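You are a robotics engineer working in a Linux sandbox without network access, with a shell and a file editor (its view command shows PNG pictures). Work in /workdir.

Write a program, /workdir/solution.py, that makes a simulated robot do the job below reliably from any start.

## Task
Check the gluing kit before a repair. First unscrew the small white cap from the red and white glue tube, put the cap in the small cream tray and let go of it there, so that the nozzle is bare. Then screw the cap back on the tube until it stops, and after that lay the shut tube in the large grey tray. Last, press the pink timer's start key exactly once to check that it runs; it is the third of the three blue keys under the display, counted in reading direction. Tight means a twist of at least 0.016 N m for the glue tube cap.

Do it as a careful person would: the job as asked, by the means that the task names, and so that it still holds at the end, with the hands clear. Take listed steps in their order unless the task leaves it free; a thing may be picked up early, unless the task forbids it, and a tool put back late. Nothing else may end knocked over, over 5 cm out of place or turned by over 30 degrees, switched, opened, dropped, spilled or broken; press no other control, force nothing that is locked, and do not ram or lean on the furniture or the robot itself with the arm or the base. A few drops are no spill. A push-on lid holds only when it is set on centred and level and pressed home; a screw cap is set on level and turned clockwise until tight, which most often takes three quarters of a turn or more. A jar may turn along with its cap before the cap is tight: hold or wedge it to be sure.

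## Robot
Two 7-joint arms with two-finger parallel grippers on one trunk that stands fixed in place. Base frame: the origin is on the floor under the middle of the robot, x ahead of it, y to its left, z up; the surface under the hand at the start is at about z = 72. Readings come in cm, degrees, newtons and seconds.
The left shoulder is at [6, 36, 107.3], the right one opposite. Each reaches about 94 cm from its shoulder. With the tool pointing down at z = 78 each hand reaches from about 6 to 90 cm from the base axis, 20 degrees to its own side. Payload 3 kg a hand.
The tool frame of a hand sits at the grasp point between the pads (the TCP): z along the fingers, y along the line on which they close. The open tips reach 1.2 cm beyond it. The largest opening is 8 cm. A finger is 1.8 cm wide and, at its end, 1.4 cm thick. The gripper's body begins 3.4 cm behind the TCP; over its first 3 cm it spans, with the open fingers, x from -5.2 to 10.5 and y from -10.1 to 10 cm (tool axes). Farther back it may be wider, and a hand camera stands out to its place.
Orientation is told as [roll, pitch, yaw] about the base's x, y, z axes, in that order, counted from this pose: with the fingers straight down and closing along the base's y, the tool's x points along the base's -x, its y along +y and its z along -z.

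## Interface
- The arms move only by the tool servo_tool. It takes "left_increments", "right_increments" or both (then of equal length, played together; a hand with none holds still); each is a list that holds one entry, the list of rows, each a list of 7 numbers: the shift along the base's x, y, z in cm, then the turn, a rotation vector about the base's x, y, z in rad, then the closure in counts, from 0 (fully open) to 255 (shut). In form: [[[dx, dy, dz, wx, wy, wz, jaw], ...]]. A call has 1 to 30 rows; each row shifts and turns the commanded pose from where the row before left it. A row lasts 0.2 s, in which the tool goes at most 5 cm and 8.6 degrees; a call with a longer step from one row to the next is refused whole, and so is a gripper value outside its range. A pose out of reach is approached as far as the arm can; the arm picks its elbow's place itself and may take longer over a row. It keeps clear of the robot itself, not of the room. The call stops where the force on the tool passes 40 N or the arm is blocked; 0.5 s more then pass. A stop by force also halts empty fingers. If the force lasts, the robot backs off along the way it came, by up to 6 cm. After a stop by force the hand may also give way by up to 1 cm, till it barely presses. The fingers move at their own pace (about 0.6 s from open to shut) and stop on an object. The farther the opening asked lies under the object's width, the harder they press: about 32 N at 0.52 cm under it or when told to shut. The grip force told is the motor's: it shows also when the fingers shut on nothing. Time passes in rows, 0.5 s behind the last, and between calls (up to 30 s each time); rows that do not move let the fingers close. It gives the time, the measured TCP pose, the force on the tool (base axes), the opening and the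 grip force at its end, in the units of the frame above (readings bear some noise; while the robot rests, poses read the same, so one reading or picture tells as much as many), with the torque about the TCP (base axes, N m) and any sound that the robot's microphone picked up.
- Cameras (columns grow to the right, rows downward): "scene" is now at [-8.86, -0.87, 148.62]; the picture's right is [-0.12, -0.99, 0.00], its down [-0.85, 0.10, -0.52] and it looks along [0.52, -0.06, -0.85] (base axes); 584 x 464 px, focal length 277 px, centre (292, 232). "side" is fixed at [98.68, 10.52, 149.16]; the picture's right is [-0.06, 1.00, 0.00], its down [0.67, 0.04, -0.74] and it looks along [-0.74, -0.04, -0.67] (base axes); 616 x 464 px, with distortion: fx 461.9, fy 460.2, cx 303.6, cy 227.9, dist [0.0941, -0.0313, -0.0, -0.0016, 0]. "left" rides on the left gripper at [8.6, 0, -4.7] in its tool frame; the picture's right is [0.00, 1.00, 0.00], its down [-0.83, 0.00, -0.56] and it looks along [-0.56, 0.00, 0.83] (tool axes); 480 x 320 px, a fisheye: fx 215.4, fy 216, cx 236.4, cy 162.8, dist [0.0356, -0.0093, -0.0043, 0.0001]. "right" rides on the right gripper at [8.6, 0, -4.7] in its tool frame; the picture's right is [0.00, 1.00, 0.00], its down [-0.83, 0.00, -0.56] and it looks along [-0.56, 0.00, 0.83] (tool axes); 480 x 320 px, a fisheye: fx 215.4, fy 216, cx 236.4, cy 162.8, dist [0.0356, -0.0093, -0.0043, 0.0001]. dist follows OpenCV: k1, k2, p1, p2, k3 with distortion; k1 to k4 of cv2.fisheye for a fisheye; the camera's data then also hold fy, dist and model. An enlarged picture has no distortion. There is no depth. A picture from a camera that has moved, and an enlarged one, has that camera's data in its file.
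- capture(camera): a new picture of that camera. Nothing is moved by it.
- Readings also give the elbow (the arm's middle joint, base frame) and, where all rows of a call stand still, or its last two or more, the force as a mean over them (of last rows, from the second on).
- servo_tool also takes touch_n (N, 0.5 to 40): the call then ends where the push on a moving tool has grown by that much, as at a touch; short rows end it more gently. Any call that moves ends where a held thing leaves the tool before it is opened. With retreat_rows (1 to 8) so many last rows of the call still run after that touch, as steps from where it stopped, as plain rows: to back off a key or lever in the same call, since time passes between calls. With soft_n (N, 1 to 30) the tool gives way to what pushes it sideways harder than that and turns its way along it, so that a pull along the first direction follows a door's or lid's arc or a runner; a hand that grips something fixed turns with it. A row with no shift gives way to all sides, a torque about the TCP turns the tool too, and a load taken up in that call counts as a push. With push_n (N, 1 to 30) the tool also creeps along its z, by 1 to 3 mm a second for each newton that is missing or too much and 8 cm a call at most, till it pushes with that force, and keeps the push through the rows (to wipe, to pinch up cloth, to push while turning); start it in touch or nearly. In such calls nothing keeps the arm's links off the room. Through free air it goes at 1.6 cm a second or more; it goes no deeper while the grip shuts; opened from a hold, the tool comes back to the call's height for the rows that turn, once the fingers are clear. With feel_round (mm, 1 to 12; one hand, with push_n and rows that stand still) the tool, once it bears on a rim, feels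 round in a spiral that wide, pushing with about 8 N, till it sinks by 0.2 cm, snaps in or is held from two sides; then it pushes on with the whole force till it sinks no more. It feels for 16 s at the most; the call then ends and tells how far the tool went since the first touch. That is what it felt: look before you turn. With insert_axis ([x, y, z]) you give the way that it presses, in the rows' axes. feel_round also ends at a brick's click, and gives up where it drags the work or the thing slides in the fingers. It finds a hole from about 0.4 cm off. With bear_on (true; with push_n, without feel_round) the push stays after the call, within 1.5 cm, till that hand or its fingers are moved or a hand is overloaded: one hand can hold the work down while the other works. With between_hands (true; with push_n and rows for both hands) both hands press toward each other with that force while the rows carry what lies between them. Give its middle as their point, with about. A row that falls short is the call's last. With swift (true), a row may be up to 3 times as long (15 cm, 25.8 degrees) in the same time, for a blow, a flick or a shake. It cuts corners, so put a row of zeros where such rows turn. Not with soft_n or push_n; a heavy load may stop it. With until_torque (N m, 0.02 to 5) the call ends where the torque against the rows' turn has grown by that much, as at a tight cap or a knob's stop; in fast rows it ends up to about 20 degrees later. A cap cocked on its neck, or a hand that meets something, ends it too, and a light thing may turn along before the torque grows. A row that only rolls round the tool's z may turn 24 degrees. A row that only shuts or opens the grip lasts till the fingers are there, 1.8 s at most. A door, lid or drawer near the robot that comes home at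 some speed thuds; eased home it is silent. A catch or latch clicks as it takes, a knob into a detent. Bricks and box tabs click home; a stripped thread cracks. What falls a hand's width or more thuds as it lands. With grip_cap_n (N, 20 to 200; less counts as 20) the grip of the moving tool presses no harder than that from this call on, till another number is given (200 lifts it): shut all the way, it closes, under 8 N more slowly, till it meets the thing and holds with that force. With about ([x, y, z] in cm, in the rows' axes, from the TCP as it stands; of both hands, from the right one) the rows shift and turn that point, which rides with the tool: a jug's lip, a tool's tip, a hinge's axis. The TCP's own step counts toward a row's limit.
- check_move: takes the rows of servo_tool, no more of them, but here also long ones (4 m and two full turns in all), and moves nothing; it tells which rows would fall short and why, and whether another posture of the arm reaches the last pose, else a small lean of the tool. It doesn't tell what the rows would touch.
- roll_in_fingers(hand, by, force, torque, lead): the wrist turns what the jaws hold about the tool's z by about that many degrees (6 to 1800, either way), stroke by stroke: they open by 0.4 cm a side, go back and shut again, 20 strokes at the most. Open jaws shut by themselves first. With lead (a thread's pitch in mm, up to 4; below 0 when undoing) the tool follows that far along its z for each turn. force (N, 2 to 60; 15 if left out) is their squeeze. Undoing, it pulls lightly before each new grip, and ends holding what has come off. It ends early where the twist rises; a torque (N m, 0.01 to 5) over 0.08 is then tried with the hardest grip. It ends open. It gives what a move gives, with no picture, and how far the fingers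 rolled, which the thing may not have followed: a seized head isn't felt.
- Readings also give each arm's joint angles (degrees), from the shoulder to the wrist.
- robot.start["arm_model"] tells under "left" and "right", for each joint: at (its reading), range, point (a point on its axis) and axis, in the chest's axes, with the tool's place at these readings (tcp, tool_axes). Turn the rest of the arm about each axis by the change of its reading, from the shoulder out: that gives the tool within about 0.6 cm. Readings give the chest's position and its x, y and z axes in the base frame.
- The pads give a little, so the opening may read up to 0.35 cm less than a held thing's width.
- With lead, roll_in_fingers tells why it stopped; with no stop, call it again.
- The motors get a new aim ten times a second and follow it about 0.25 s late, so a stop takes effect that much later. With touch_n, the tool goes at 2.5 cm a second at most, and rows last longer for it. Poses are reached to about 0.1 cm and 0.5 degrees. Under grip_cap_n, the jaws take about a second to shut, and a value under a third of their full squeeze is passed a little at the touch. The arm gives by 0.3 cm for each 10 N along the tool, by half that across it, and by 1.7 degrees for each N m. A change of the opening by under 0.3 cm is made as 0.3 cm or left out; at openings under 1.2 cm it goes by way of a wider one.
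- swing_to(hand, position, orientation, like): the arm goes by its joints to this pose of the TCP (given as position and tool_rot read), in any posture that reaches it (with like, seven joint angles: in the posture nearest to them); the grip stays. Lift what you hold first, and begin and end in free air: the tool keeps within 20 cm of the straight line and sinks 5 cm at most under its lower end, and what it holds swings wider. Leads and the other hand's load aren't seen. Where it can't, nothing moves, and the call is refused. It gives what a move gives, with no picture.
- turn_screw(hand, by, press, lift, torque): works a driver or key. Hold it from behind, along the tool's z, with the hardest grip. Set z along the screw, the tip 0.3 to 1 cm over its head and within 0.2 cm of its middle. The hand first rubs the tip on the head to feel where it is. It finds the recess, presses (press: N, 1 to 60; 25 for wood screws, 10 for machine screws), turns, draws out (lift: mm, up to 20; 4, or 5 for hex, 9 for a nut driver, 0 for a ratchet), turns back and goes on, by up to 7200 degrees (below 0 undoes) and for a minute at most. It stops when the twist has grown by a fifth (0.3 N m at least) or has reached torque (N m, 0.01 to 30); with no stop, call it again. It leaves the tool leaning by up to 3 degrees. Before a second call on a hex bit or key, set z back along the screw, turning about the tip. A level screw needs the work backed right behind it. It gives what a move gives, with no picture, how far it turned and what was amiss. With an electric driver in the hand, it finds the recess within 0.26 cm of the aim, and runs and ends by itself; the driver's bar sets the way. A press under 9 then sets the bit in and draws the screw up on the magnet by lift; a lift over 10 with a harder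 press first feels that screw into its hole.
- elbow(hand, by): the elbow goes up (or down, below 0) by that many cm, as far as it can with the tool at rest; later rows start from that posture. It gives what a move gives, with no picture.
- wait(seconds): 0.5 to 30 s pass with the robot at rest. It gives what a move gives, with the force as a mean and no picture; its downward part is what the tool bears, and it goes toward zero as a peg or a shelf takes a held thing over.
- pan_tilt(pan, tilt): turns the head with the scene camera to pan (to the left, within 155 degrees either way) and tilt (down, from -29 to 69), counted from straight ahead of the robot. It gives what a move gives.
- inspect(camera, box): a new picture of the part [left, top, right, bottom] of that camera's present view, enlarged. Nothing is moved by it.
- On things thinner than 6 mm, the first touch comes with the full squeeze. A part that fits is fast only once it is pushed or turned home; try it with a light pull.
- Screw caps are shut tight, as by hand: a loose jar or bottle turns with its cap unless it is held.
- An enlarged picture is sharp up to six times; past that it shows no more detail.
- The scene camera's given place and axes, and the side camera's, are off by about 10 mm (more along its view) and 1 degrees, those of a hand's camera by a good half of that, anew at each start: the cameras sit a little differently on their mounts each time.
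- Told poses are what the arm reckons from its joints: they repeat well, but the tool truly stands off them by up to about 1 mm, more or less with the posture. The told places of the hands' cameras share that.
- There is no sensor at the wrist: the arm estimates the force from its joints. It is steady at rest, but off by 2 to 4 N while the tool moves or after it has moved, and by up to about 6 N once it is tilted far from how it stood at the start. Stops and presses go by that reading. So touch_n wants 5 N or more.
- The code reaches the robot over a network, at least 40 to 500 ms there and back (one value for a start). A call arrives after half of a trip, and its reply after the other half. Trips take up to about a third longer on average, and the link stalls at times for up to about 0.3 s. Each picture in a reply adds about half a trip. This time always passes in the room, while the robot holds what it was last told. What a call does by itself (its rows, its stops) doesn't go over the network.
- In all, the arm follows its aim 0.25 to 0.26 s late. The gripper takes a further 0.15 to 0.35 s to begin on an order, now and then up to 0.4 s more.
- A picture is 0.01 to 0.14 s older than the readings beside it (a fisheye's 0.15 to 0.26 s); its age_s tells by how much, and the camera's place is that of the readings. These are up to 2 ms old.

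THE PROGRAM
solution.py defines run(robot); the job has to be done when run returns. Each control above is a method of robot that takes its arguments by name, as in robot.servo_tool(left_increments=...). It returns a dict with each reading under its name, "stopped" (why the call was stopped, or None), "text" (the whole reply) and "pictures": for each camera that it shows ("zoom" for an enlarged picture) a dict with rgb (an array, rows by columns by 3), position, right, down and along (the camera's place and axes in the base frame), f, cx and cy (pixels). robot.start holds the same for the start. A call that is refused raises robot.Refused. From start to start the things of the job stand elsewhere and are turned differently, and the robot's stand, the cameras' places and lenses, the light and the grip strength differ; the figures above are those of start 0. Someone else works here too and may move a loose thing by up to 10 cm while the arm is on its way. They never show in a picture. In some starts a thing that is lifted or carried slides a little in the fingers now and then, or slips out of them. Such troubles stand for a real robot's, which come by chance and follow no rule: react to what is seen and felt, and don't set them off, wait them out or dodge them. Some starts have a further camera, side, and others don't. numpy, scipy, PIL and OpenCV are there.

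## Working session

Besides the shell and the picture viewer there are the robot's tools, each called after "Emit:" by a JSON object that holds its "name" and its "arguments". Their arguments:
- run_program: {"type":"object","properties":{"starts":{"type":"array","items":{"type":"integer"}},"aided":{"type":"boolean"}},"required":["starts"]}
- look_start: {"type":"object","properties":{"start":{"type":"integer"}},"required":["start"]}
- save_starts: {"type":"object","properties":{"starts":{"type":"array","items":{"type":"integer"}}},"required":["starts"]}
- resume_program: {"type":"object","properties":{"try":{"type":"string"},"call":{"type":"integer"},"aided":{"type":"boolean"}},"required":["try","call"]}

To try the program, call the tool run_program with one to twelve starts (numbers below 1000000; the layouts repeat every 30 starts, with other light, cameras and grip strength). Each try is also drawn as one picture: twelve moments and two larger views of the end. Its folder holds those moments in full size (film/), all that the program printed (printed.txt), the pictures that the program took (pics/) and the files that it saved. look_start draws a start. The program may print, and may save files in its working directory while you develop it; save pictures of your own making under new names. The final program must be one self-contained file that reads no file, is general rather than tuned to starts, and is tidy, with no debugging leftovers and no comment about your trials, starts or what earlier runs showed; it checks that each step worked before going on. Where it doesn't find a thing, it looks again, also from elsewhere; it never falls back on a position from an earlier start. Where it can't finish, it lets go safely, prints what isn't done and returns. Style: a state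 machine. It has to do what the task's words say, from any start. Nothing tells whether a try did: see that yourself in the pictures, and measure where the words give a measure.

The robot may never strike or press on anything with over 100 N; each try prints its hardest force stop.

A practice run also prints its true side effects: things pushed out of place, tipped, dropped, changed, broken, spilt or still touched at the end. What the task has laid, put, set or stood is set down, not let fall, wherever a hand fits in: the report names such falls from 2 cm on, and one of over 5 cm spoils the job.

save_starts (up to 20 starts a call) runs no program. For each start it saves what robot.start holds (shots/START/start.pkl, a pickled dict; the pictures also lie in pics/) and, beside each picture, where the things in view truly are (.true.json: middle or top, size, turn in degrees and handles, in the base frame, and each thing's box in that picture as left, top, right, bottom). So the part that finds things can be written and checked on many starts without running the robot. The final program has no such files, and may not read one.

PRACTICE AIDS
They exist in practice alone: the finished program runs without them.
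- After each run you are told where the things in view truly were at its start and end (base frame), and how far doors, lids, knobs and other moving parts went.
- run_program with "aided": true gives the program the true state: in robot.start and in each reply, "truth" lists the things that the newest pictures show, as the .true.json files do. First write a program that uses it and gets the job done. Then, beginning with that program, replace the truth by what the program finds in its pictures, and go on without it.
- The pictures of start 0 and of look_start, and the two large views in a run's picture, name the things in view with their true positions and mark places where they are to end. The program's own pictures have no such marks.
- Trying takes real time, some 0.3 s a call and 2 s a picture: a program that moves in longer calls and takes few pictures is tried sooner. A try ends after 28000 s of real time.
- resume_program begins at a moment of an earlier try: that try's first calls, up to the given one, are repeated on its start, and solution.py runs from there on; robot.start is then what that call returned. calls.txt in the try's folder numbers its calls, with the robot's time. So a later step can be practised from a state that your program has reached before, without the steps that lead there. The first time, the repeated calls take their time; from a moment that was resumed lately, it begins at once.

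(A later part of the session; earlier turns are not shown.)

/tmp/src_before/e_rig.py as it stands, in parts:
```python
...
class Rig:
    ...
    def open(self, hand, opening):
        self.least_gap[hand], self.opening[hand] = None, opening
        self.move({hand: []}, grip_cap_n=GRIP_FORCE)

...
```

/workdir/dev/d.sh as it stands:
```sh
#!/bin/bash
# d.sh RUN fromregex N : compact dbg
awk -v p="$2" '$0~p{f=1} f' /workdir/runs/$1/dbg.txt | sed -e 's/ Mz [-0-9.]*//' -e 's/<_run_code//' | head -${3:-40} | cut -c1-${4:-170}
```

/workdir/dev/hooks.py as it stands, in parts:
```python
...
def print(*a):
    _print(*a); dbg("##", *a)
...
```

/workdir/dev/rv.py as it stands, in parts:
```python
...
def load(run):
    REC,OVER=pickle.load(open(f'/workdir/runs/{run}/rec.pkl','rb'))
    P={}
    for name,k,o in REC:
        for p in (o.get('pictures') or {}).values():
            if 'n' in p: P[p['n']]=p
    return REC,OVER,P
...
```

```bash
cd /workdir && dev/d.sh 024_start68 "139 s: SEAT" 12 210; grep -B7 "139 s: SEAT" runs/024_start68/dbg.txt | cut -c1-200; echo; dev/d.sh 024_start65 "165 s: SEAT" 52 230 | grep -v "^[0-9]* pic"; echo; dev/d.sh 024_start63 "104 s: SEAT" 32 230 | grep -v "^[0-9]* pic"
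```

```text
## 139 s: SEAT_CAP
96 140.2 shift<rise L L [52.61  3.95 81.  ] y88 j109 g 1.3 F [ 1.  -0.4 -0.3] | R [ 52.5 -20.   89. ] j-160 g 2.34 F [ 3.9  0.6 -2. ]  
97 141.7 go<seat_cap L L [53.35  6.37 83.79] y58 j81 g 0.0 F [0.  0.2 0.2] | R [ 52.5 -20.   89. ] j-160 g 2.34 F [ 4.3  0.3 -1.2] stopped in row 4 (left hand): the held thing left the tool; the commanded pose 
98 142.8 go<seat_cap  L [53.35  6.36 83.8 ] y58 j81 g 0.0 F [-0.4  0.   0.2] | R [ 52.5 -20.   89. ] j-160 g 2.34 F [ 4.2  0.4 -1.3]  
##   the left hand lost what it held
99 144.9 note  L [53.35  6.36 83.8 ] y58 j81 g 0.0 F [-0.4  0.   0.2] | R [ 52.5 -20.   89. ] j-160 g 2.34 F [ 4.2  0.4 -1.3]  
STATE FETCH_CAP call 99
## 145 s: FETCH_CAP
100 146.2 shift<rise L L [53.3   6.34 90.05] y58 j84 g 2.59 F [ 1.1  0.1 -0.3] | R [ 52.5 -20.   89. ] j-160 g 2.34 F [ 4.8  0.6 -1. ]  
101 148.2 go<find_cap L L [55.33  6.35 93.02] y16 j43 g 2.59 F [0.9 0.1 0.7] | R [ 52.5 -20.   89. ] j-160 g 2.34 F [ 4.9  0.8 -1.8]  
102 pic 25 left look<find_cap tube [52.5, -19.7, 86.9] t3 y171.0  cap [50.5, 7.1, 72.5] t97 y-51.0
103 150.1 go<find_cap L L [50.39  6.81 83.95] y10 j39 g 2.59 F [ 0.6 -0.7  0.6] | R [ 52.5 -20.   89. ] j-160 g 2.34 F [ 4.6  1.  -1.7]  
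91 133.4 fetch_cap<_run_code L L [52.61  3.89 76.5 ] y88 j111 g 2.2 F [ 0.7 -0.3  0.9] | R [ 52.5 -20.   89. ] j-160 g 2.34 F [ 4.3  0.9 -2.5] Mz 0.66  
92 pic 24 left look<fetch_cap tube [52.5, -19.7, 86.9] t3 y171.0  cap [52.6, 4.7, 72.5] t97 y-13.0
   fit 46 refine<fetch_cap pics [24] v [ 0.03 -0.03  0.03 -0.18 -0.05] sh [0.71]
93 135.6 go<fetch_cap L L [52.58  3.91 73.27] y88 j105 g 2.2 F [ 1.2 -0.7  0.6] | R [ 52.5 -20.   89. ] j-160 g 2.34 F [ 3.3  0.6 -1.6] Mz 0.56  
94 138.1 open<grasp L L [52.59  3.91 73.28] y88 j105 g 1.3 F [ 1.1 -0.8  0.6] | R [ 52.5 -20.   89. ] j-160 g 2.34 F [ 3.3  0.6 -1.6] Mz 0.56  
95 139.2 shift<fetch_cap L L [52.58  3.99 77.27] y88 j107 g 1.3 F [0.6 0.  0.7] | R [ 52.5 -20.   89. ] j-160 g 2.34 F [ 3.3  0.6 -1.7] Mz 0.55  
STATE SEAT_CAP call 95
## 139 s: SEAT_CAP

## 165 s: SEAT_CAP
94 166.4 shift<rise L L [67.67 -1.69 81.04] y-49 j-8 g 1.15 F [ 0.1 -0.8 -1.3] | R [ 58.8 -19.3  89. ] j-154 g 2.35 F [ 0.1 -1.7 -1.7]  
95 168.8 go<seat_cap L L [63.87  5.98 99.47] y10 j40 g 1.15 F [ 0.1 -1.3 -0.3] | R [ 58.8 -19.3  89. ] j-154 g 2.35 F [-1.2 -2.7 -0.5]  
96 171.2 hold_tube_up<seat_cap R L [63.85  5.92 99.55] y10 j40 g 1.15 F [ 1.2 -1.1 -1.6] | R [63.8  6.  89. ] j-142 g 2.35 F [-1.1 -2.7 -0.5]  
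   fit 34 measure_grip<hold_tube_up pics [24] v [-0.01  0.   -0.35 -0.15 -0.46 -0.15] sh [0.68]
98 173.4 hold_tube_up<seat_cap R L [63.85  5.92 99.55] y10 j40 g 1.15 F [ 1.1 -0.7 -2. ] | R [63.8  5.9 89. ] j-137 g 2.35 F [-1.2 -4.   0.6]  
   fit 35 measure_grip<hold_tube_up pics [25] v [ 0.01 -0.01 -0.01  0.05  0.24 -0.07] sh [0.74]
100 175.7 show_cap<seat_cap L L [55.82  8.41 95.97] y10 j41 g 1.15 F [ 1.2 -0.5 -2.4] | R [63.9  5.9 88.9] j-137 g 2.35 F [-2.  -1.7  0.6]  
   fit 36 measure_held_cap<show_cap pics [26] v [-0.06  0.   -0.02  0.04 -1.43] sh [0.66]
   fit 37 measure_held_cap<show_cap pics [26] v [-0.08  0.   -0.03  0.04 -1.94] sh [0.67]
103 178.2 bring_left_over<seat_cap L L [63.79  6.34 96.19] y10 j40 g 1.15 F [-0.7 -2.1 -0.5] | R [63.9  5.9 88.9] j-137 g 2.35 F [ 0.8 -3.8  0.7]  
104 180.0 spin<sight_tube L L [63.82  6.32 96.17] y-80 j-45 g 1.13 F [-0.4 -1.6 -0.8] | R [63.8  5.9 89. ] j-137 g 2.35 F [ 0.7 -4.   0.5]  
106 182.5 spin<sight_tube L L [63.78  6.32 96.14] y10 j40 g 1.13 F [-0.7  0.5 -1.7] | R [63.8  5.9 89. ] j-137 g 2.35 F [ 0.2 -3.7  0.8]  
   fit 38 sight_tube<seat_cap pics [25, 28, 29] v [-0.06 -0.01  0.02 -0.01  1.1   0.31 -0.03  0.14  0.07] sh [0.52 0.61 0.69 0.4  0.69]
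108 184.4 seat_cap L L [63.78  6.31 96.15] y10 j40 g 1.13 F [-0.6  0.6 -2. ] | R [63.8  5.9 89. ] j-137 g 2.35 F [ 0.1 -3.6  0.9]  
   fit 39 sight_cap_and_neck<seat_cap pics [25, 27, 30, 31] v [ 0.01  0.01 -0.02  0.05 -0.26 -0.15  0.02 -0.19 -0.01  0.04  0.01 -0.09  0.24  0.07] sh [0.66 0.2  0.66 0.82 0.47 0.54 0.67]
##   the bare nozzle and the cap's mouth are not to be seen
STATE SEAT_CAP call 110
## 184 s: SEAT_CAP
   fit 40 measure_grip<hold_tube_up pics [32] v [-0.   -0.    0.    0.01 -0.06 -0.07] sh [0.73]
112 187.7 show_cap<seat_cap L L [55.73  8.43 95.98] y10 j41 g 1.13 F [ 0.1 -1.4  0.6] | R [63.9  5.9 89. ] j-137 g 2.35 F [-2.1 -2.9 -0.5]  
   fit 41 measure_held_cap<show_cap pics [33] v [-0.01 -0.   -0.12  0.11 -0.1 ] sh [0.72]
   fit 42 measure_held_cap<show_cap pics [33] v [-0.03 -0.   -0.13  0.07 -0.48] sh [0.73]
115 190.2 bring_left_over<seat_cap L L [63.77  6.33 96.28] y10 j40 g 1.13 F [-1.4 -1.9  0.1] | R [63.9  5.9 89. ] j-137 g 2.35 F [-1.5 -0.6  0.4]  
116 192.2 spin<sight_tube L L [63.77  6.33 96.27] y-80 j-44 g 1.13 F [-0.8 -0.8 -2.6] | R [63.9  5.9 89. ] j-137 g 2.35 F [-0.8 -0.8  0.4]  
118 194.5 spin<sight_tube L L [63.78  6.25 96.31] y10 j40 g 1.13 F [ 0.9 -1.  -0.8] | R [63.9  5.9 89. ] j-137 g 2.35 F [-0.8 -0.8  0.4]  
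   fit 43 sight_tube<seat_cap pics [32, 35, 36] v [-0.03  0.04  0.06 -0.07  1.16  0.63  0.02  0.12  0.1 ] sh [0.51 0.62 0.7  0.42 0.67]
120 196.4 seat_cap L L [63.78  6.25 96.31] y10 j40 g 1.13 F [ 0.9 -0.9 -0.8] | R [63.9  5.9 89. ] j-137 g 2.35 F [-0.9 -0.8  0.4]  
   fit 44 sight_cap_and_neck<seat_cap pics [32, 34, 37, 38] v [ 0.   -0.    0.   -0.1  -0.26  0.42  0.01 -0.1   0.1   0.05  0.01  0.06  0.35  1.61] sh [0.66 0.6  0.62 0.76 0.51 0.46 0.54]
123 199.5 pushes_at<press_over_neck L L [63.81  6.33 94.58] y10 j40 g 1.13 F [-1.2 -1.3 -0.1] | R [63.9  5.9 89. ] j-137 g 2.35 F [-0.9 -0.8  0.5]  
124 201.3 pushes_at<press_over_neck L L [63.84  6.33 93.76] y10 j41 g 1.13 F [-0.  -2.7 -2. ] | R [63.9  5.9 89. ] j-137 g 2.35 F [-0.9 -0.8  0.5]  
125 203.3 pushes_at<press_over_neck L L [63.79  6.35 93.07] y10 j41 g 1.13 F [-1.3 -1.2 -1.4] | R [63.9  5.9 89. ] j-137 g 2.35 F [-1.4 -1.3  1.5]  
126 204.9 pushes_at<press_over_neck L L [63.77  6.32 92.97] y10 j41 g 1.13 F [-1.7 -0.3  0.7] | R [63.9  5.9 88.9] j-137 g 2.35 F [-0.3 -2.4  0.3]  
127 206.3 pushes_at<press_over_neck L L [63.78  6.32 92.94] y10 j41 g 1.13 F [-2.4 -0.8  3.4] | R [63.9  5.9 88.9] j-137 g 2.35 F [-1.  -2.3 -1.9]  
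STATE TIGHTEN call 127
## 206 s: TIGHTEN
128 213.2 start_thread<tighten L L [63.82  6.27 92.81] y138 j-174 g 1.13 F [-1.5 -0.9  0.9] | R [63.9  5.9 88.9] j-137 g 2.35 F [-1.2 -2.6 -3.1]  

## 104 s: SEAT_CAP
69 104.7 shift<rise L L [67.95  4.02 81.05] y-18 j16 g 1.15 F [-0.7  1.   0.1] | R [ 54.3 -13.5  89. ] j-158 g 2.35 F [-0.6  4.7 -1.5]  
70 106.5 go<seat_cap L L [58.12  5.97 99.5 ] y10 j42 g 1.15 F [1.2 0.  1.2] | R [ 54.2 -13.5  89. ] j-158 g 2.35 F [-1.4  2.1 -1.1]  
71 108.4 hold_tube_up<seat_cap R L [58.15  5.98 99.51] y10 j42 g 1.15 F [0.6 0.5 1.9] | R [58.1  6.  89. ] j-149 g 2.35 F [-1.5  3.3 -1.1]  
   fit 23 measure_grip<hold_tube_up pics [19] v [-0.   -0.    0.    0.06 -0.23 -1.2 ] sh [0.69]
73 110.2 show_cap<seat_cap L L [49.99  8.63 97.11] y10 j42 g 1.15 F [1.2 0.6 1.4] | R [58.1  6.  89. ] j-149 g 2.35 F [-1.5  3.9 -1.4]  
   fit 24 measure_held_cap<show_cap pics [20] v [-0.02 -0.01 -0.    0.99 -0.55] sh [0.64]
   fit 25 measure_held_cap<show_cap pics [20] v [-0.12 -0.01 -0.09  1.39 -2.31] sh [0.65]
76 112.2 bring_left_over<seat_cap L L [58.05  6.53 96.62] y10 j41 g 1.15 F [1.4 0.6 1.7] | R [58.2  5.9 89. ] j-149 g 2.35 F [-1.4  2.1 -1.8]  
77 113.8 spin<sight_tube L L [58.07  6.51 96.69] y-80 j-46 g 1.15 F [3.9 0.6 0.4] | R [58.2  6.  89. ] j-149 g 2.35 F [-0.8  2.4 -1.7]  
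79 115.9 spin<sight_tube L L [58.05  6.5  96.69] y10 j41 g 1.15 F [2.3 1.1 2.7] | R [58.2  6.  89. ] j-149 g 2.35 F [-0.8  2.4 -1.7]  
   fit 26 sight_tube<seat_cap pics [19, 22, 23] v [-0.14  0.01 -0.07 -0.09 -0.06 -0.43 -0.01  0.14 -0.07] sh [0.51 0.62 0.74 0.41 0.71]
81 117.4 seat_cap L L [57.97  6.59 96.59] y10 j41 g 1.15 F [1.9 1.  0.8] | R [58.2  6.  89. ] j-149 g 2.35 F [-1.   2.6 -1.9]  
   fit 27 sight_cap_and_neck<seat_cap pics [19, 21, 24, 25] v [ 0.01  0.02  0.05  0.18  0.03 -0.24 -0.04 -0.16  0.02  0.06  0.01  0.01  0.13  0.98] sh [0.62 0.66 0.49 0.34 0.56 0.45 0.7 ]
84 120.2 pushes_at<press_over_neck L L [58.04  6.6  94.96] y10 j41 g 1.15 F [-0.6 -1.4  2. ] | R [58.2  6.  89. ] j-149 g 2.35 F [-1.   2.6 -1.9]  
85 121.9 pushes_at<press_over_neck L L [58.06  6.57 94.18] y10 j41 g 1.15 F [-0.1  1.5  2. ] | R [58.2  6.  89. ] j-149 g 2.35 F [-1.   2.6 -1.9]  
86 123.8 pushes_at<press_over_neck L L [58.04  6.59 93.41] y10 j41 g 1.13 F [ 1.5  0.6 -0.6] | R [58.2  6.  89. ] j-149 g 2.35 F [-0.2  2.2 -1.2]  
87 125.4 pushes_at<press_over_neck L L [58.01  6.59 93.34] y10 j41 g 1.13 F [1.1 0.7 2.1] | R [58.2  6.  88.9] j-149 g 2.35 F [-0.3  2.8 -2.9]  
88 126.7 pushes_at<press_over_neck L L [58.01  6.58 93.32] y10 j41 g 1.13 F [1.3 0.8 3.8] | R [58.2  6.  88.9] j-149 g 2.35 F [-0.5  2.7 -4.5]  
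STATE TIGHTEN call 88
## 127 s: TIGHTEN
89 133.4 start_thread<tighten L L [58.14  6.54 93.18] y138 j-178 g 1.13 F [1.3 1.2 5.7] | R [58.1  6.  88.9] j-149 g 2.35 F [-1.9  4.3 -3.2]  
90 134.3 start_thread<tighten L L [58.14  6.55 93.18] y138 j-178 g 1.13 F [1.3 1.2 5.8] | R [58.1  6.  88.9] j-149 g 2.35 F [-2.   4.3 -3.2]  
91 135.6 cap_is_caught<start_thread L L [58.14  6.58 93.25] y138 j-178 g 1.13 F [1.6 0.8 1.3] | R [58.1  6.  89. ] j-149 g 2.35 F [-1.9  5.5 -0.3]  
92 136.8 cap_is_caught<start_thread L L [58.13  6.57 93.42] y138 j-178 g 1.13 F [ 1.9  0.4 -4. ] | R [58.2  6.  89.2] j-149 g 2.35 F [-2.4  5.6  3.3]  
```

```bash
cd /workdir && awk 'length>100{print FILENAME":"FNR": "$0}' src/*.py; python3 -m pyflakes --version 2>&1 | head -1; python3 - <<'E'
import ast,re,collections
src=''.join(open(f'/workdir/src/{n}.py').read() for n in 'a_geometry b_fit c_shapes d_search e_rig f_job'.split())
t=ast.parse(src)
names=[n.name for n in ast.walk(t) if isinstance(n,(ast.FunctionDef,ast.ClassDef))]+[x.id for n in t.body if isinstance(n,ast.Assign) for tt in n.targets for x in ast.walk(tt) if isinstance(x,ast.Name)]
print([n for n in names if len(re.findall(r'\b'+n+r'\b',src))<2])
for fn in ast.walk(t):
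    if isinstance(fn,ast.FunctionDef):
        st={x.id for x in ast.walk(fn) if isinstance(x,ast.Name) and isinstance(x.ctx,ast.Store)}|{a.arg for a in fn.args.args}
        ld={x.id for x in ast.walk(fn) if isinstance(x,ast.Name) and isinstance(x.ctx,ast.Load)}
        u=st-ld-{'_','self'}
        if u: print(fn.name,u)
E
```

```text
src/b_fit.py:64:         offsets = steps[1:-1] + (before - after) / np.minimum(2 * (before + after - 2 * here), -1e-9)
src/d_search.py:50:     round_it = tints_at(view, placed, rectangle(length + 3 + height, width + 3 + height, 0, 12)[:, :3])
src/d_search.py:81:     bright, red, blue = body - colour_at(view, placed, patch([-1.6, 1.6], [-1.6, 1.6], [0, 1, 2, 3]))
src/d_search.py:89: CREAM_TRAY = Thing("cream tray", tray_shape(11, 8, 1.8), pose(), 1.8, 6.8, 0.25, 180, FLAT, is_cream)
src/d_search.py:90: GREY_TRAY = Thing("grey tray", tray_shape(26, 18, 5, DARK), pose(), 5.0, 15.8, 0.4, 180, FLAT, is_grey)
src/e_rig.py:46:         self.bias = {hand: self.reading[hand + "_position"] - self.aim[hand][:3, 3] for hand in HANDS}
src/e_rig.py:56:         axes = Rotation.from_euler("xyz", self.reading[hand + "_tool_rot"], degrees=True).as_matrix()
src/e_rig.py:108:             if np.linalg.norm(miss[:3, 3]) > 1.5 or Rotation.from_matrix(miss[:3, :3]).magnitude() > 0.1:
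src/e_rig.py:133:         """Of the yaws that count as the same, the one nearest to the middle of the wrist's range."""
src/f_job.py:6: PARKED = {LEFT: (np.array([42.0, 40.0, 100.0]), 0, 0), RIGHT: (np.array([42.0, -32.0, 104.0]), 40, 0)}
src/f_job.py:163:         self.rig.go(LEFT, position if self.hold is None else np.r_[self.hold[0], position[1:]], yaw, lean)
src/f_job.py:169:             self.rig.move({RIGHT: self.rig.route(RIGHT, (self.hold, 100, -90), (self.hold, 110, 0))})
src/f_job.py:201:         view = self.rig.look(camera, centre + patch([-reach[0], reach[0]], [-reach[1], reach[1]], [0]))
src/f_job.py:212:                 self.where[thing.name] = placed if camera in HANDS else pose(self.scene_error) @ placed
src/f_job.py:233:             if np.linalg.norm(new_spot - spot) < 4 and abs(wrap(new_yaw - yaw, -thing.period / 2, thing.period)) < 25:
src/f_job.py:254:         rig.move({hand: rig.route(hand, (PARKED[hand][0] + sway, *PARKED[hand][1:])) for hand in HANDS})
src/f_job.py:265:         self.hold = np.array([np.clip(TUBE.spot(self.where[TUBE.name])[0][0] + 10, 44, 66), 6, HOLD_HEIGHT])
src/f_job.py:315:             rig.move({RIGHT: [pose(length * way - 0.1 * Z) @ rig.aim[RIGHT] for length in (0, 3.5)]},
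src/f_job.py:348:             rig.move({RIGHT: [tilted_to(tube, Z, view.tool[:3, 3]) @ rig.aim[RIGHT]]}, swing=4, still=1)
src/f_job.py:370:             views.append(rig.look(LEFT, carry(guess, np.r_[ball(1.2 * Z, 1.8), ball(-11 * Z, 1.5)])))
src/f_job.py:376:                     + [(from_below, gripped_tube_shape, inverse(pose(step[6:]) @ from_below.eye) @ tube)])
src/f_job.py:445:         rig.move({LEFT: [goal @ nudge((0, 0, -3)), goal @ nudge((0, 0, -1.2)), goal]}, step=1.2, still=1)
src/f_job.py:510:         """Hold the cap out beside the tube; gives the right hand's view and the left tool's pose."""
src/f_job.py:645:         rig.move({LEFT: [tube @ nudge((0, 0, -PITCH * a / 360, 0, 0, -a)) @ inverse(tube) @ rig.aim[LEFT]
src/f_job.py:683:         cap, share = refine(views, cap_shape, tube @ nudge((0, 0, CAP_HOME)), (0.06, 0.06, 0.2, 4, 4))
src/f_job.py:743:         rig.go(LEFT, spot + 8.5 * Z, rig.easy_yaw(LEFT, spot, yaw_and_lean(rig.aim[LEFT])[0]), still=1)
src/f_job.py:782:         found = expected is not None and self.examine_for_cap(self.cap_spot, (STANDING_CAP, expected))
src/f_job.py:789:             rig.go(LEFT, within_reach(LEFT, centre + (2, 0, 21)), self.random.uniform(-25, 25), still=1)
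src/f_job.py:795:                 if new and spot[0] < self.hold[0] + 15 and np.allclose(within_reach(LEFT, spot), spot):
src/f_job.py:813:                 depth = depth_inside(self.where[thing.name] @ inverse(thing.rest), length, width, points)
src/f_job.py:815:                 distances = np.where(points[:, 2] < TABLE + height, np.minimum(distances, apart), distances)
src/f_job.py:822:             patch([-0.9, 0, 0.9], np.outer([-1, 1], side + np.array([0, 0.7, 1.45])).ravel(), [TIP, -0.5]),
src/f_job.py:833:             for yaw, skew, dx, dy in product(yaws, (0, -15, 15), (0, -0.3, 0.3, -0.55, 0.55), (0, -0.25, 0.25)):
src/f_job.py:859:         rig.move({LEFT: rig.route(LEFT, (position + 6 * Z, yaw, 0), (position + 3.2 * Z, yaw, 0))}, still=1)
src/f_job.py:870:         self.cap_in_hand = pose(held[:3, 3] * (1, 0, 1), frame(held[:3, 2] * (1, 0.001, 1), X if thing is STANDING_CAP else Z))
src/f_job.py:878:         return pose(carry(timer, START_KEY + (0.1, 0.05, 0)) + height * Z - axes @ FINGER_CORNER, axes)
src/f_job.py:891:         rig.move({LEFT: [pose(-1.5 * heading(hover(timer)[1])) @ self.finger_over(timer, 3.2)]}, still=1)
python3.13: No module named pyflakes
['survey', 'fetch_tube', 'lay_tube', 'unscrew', 'seat_cap', 'tighten', 'fetch_cap', 'press_start']
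stow_cap {'thing'}
```

```bash
cd /workdir && grep "roll<" runs/024_start6[35]/dbg.txt | cut -c1-420; python3 - <<'E'
import sys; sys.path.insert(0,'/workdir/dev')
from rv import load
REC,OVER,P=load('024_start63')
for n,k,o in REC:
    if n=='roll_in_fingers': print(k, o['text'][:900]); print()
E
```

```text
runs/024_start63/dbg.txt:100 172.7 roll<tighten  L [58.04  6.56 93.15] y-56 j-22 g 1.93 F [1.5 2.3 0.2] | R [58.2  6.  88.9] j-149 g 2.35 F [-1.7  1.8 -2.1] Mz -0.31 the twist at the wrist rose to the torque asked for {'fingers rolled': 80.0, 'strokes': 3}
runs/024_start63/dbg.txt:101 184.5 roll<tighten  L [58.06  6.53 93.15] y-58 j-23 g 1.95 F [-0.   2.1  0.5] | R [58.2  6.  88.9] j-149 g 2.35 F [-2.   2.3 -1.7] Mz -0.08 the twist at the wrist rose to the torque asked for {'fingers rolled': 2.0, 'strokes': 2}
runs/024_start65/dbg.txt:139 253.5 roll<tighten  L [63.77  6.33 92.57] y-54 j-20 g 1.94 F [-1.6 -0.9 -1.4] | R [63.9  5.9 89. ] j-137 g 2.35 F [-1.2 -3.   1.9] Mz -0.15 the twist at the wrist rose to the torque asked for {'fingers rolled': 69.0, 'strokes': 3}
runs/024_start65/dbg.txt:140 265.5 roll<tighten  L [63.79  6.35 92.55] y-56 j-21 g 1.97 F [ 0.8 -0.5  0.3] | R [63.9  5.9 89. ] j-137 g 2.35 F [-1.6 -2.2  1.9] Mz 0.03 the twist at the wrist rose to the torque asked for {'fingers rolled': 2.0, 'strokes': 2}
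{'hand': 'left', 'by': 240, 'torque': 0.07, 'lead': 2.0} clock: 172.7
left_position: [58.04, 6.56, 93.15]
left_tool_rot: [-0.5, -0.4, -55.7]
left_force: [1.5, 2.3, 0.2]
left_mean force: [1.48, 2.32, 0.19]
left_moment: [-0.02, 0.03, 0.28]
left_finger_gap: 1.93
left_grasp_force: 0.1
left_joint angles: [12.3, 19.1, 17.8, 116.0, -7.1, 45.9, -21.6]
left_elbow: [22.79, 29.8, 134.59]
right_position: [58.16, 5.95, 88.92]
right_tool_rot: [-105.4, -90.0, -154.7]
right_force: [-1.9, 1.8, -2.2]
right_mean force: [-1.74, 1.78, -2.13]
right_moment: [0.32, -0.02, -0.31]
right_finger_gap: 2.35
right_grasp_force: 19.3
right_joint angles: [1.8, 46.7, 23.8, 103.9, 88.5, 71.0, -149.3]
right_elbow: [34.1, -31.79, 123.49]
chest position: [-0.0, -0.02, 107.31]
chest axes: [[1.0, 0.0, 0.0], [0.0, 1.0, 0.0], [0.0, 0.0, 1.0]]
head pan, tilt: [2.1, 57.3]
fingers rolled: 80.0
strokes: 3
stopped: the twist at the wrist rose to the torque asked for

{'hand': 'left', 'by': 240, 'torque': 0.07, 'lead': 2.0} clock: 184.5
left_position: [58.06, 6.53, 93.15]
left_tool_rot: [-0.5, -0.4, -57.7]
left_force: [0.0, 2.1, 0.4]
left_mean force: [-0.05, 2.08, 0.5]
left_moment: [0.0, -0.1, 0.11]
left_finger_gap: 1.95
left_grasp_force: 0.2
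left_joint angles: [12.1, 19.1, 18.0, 116.0, -7.3, 45.9, -23.4]
left_elbow: [22.79, 29.8, 134.59]
right_position: [58.16, 5.95, 88.92]
right_tool_rot: [-106.0, -90.0, -154.0]
right_force: [-1.9, 2.0, -1.6]
right_mean force: [-1.95, 2.27, -1.72]
right_moment: [0.35, -0.04, -0.08]
right_finger_gap: 2.35
right_grasp_force: 19.4
right_joint angles: [1.8, 46.7, 23.8, 103.9, 88.5, 71.0, -149.3]
right_elbow: [34.1, -31.79, 123.49]
chest position: [-0.0, -0.02, 107.31]
chest axes: [[1.0, 0.0, 0.0], [0.0, 1.0, 0.0], [0.0, 0.0, 1.0]]
head pan, tilt: [2.1, 57.3]
fingers rolled: 2.0
strokes: 2
stopped: the twist at the wrist rose to the torque asked for
```

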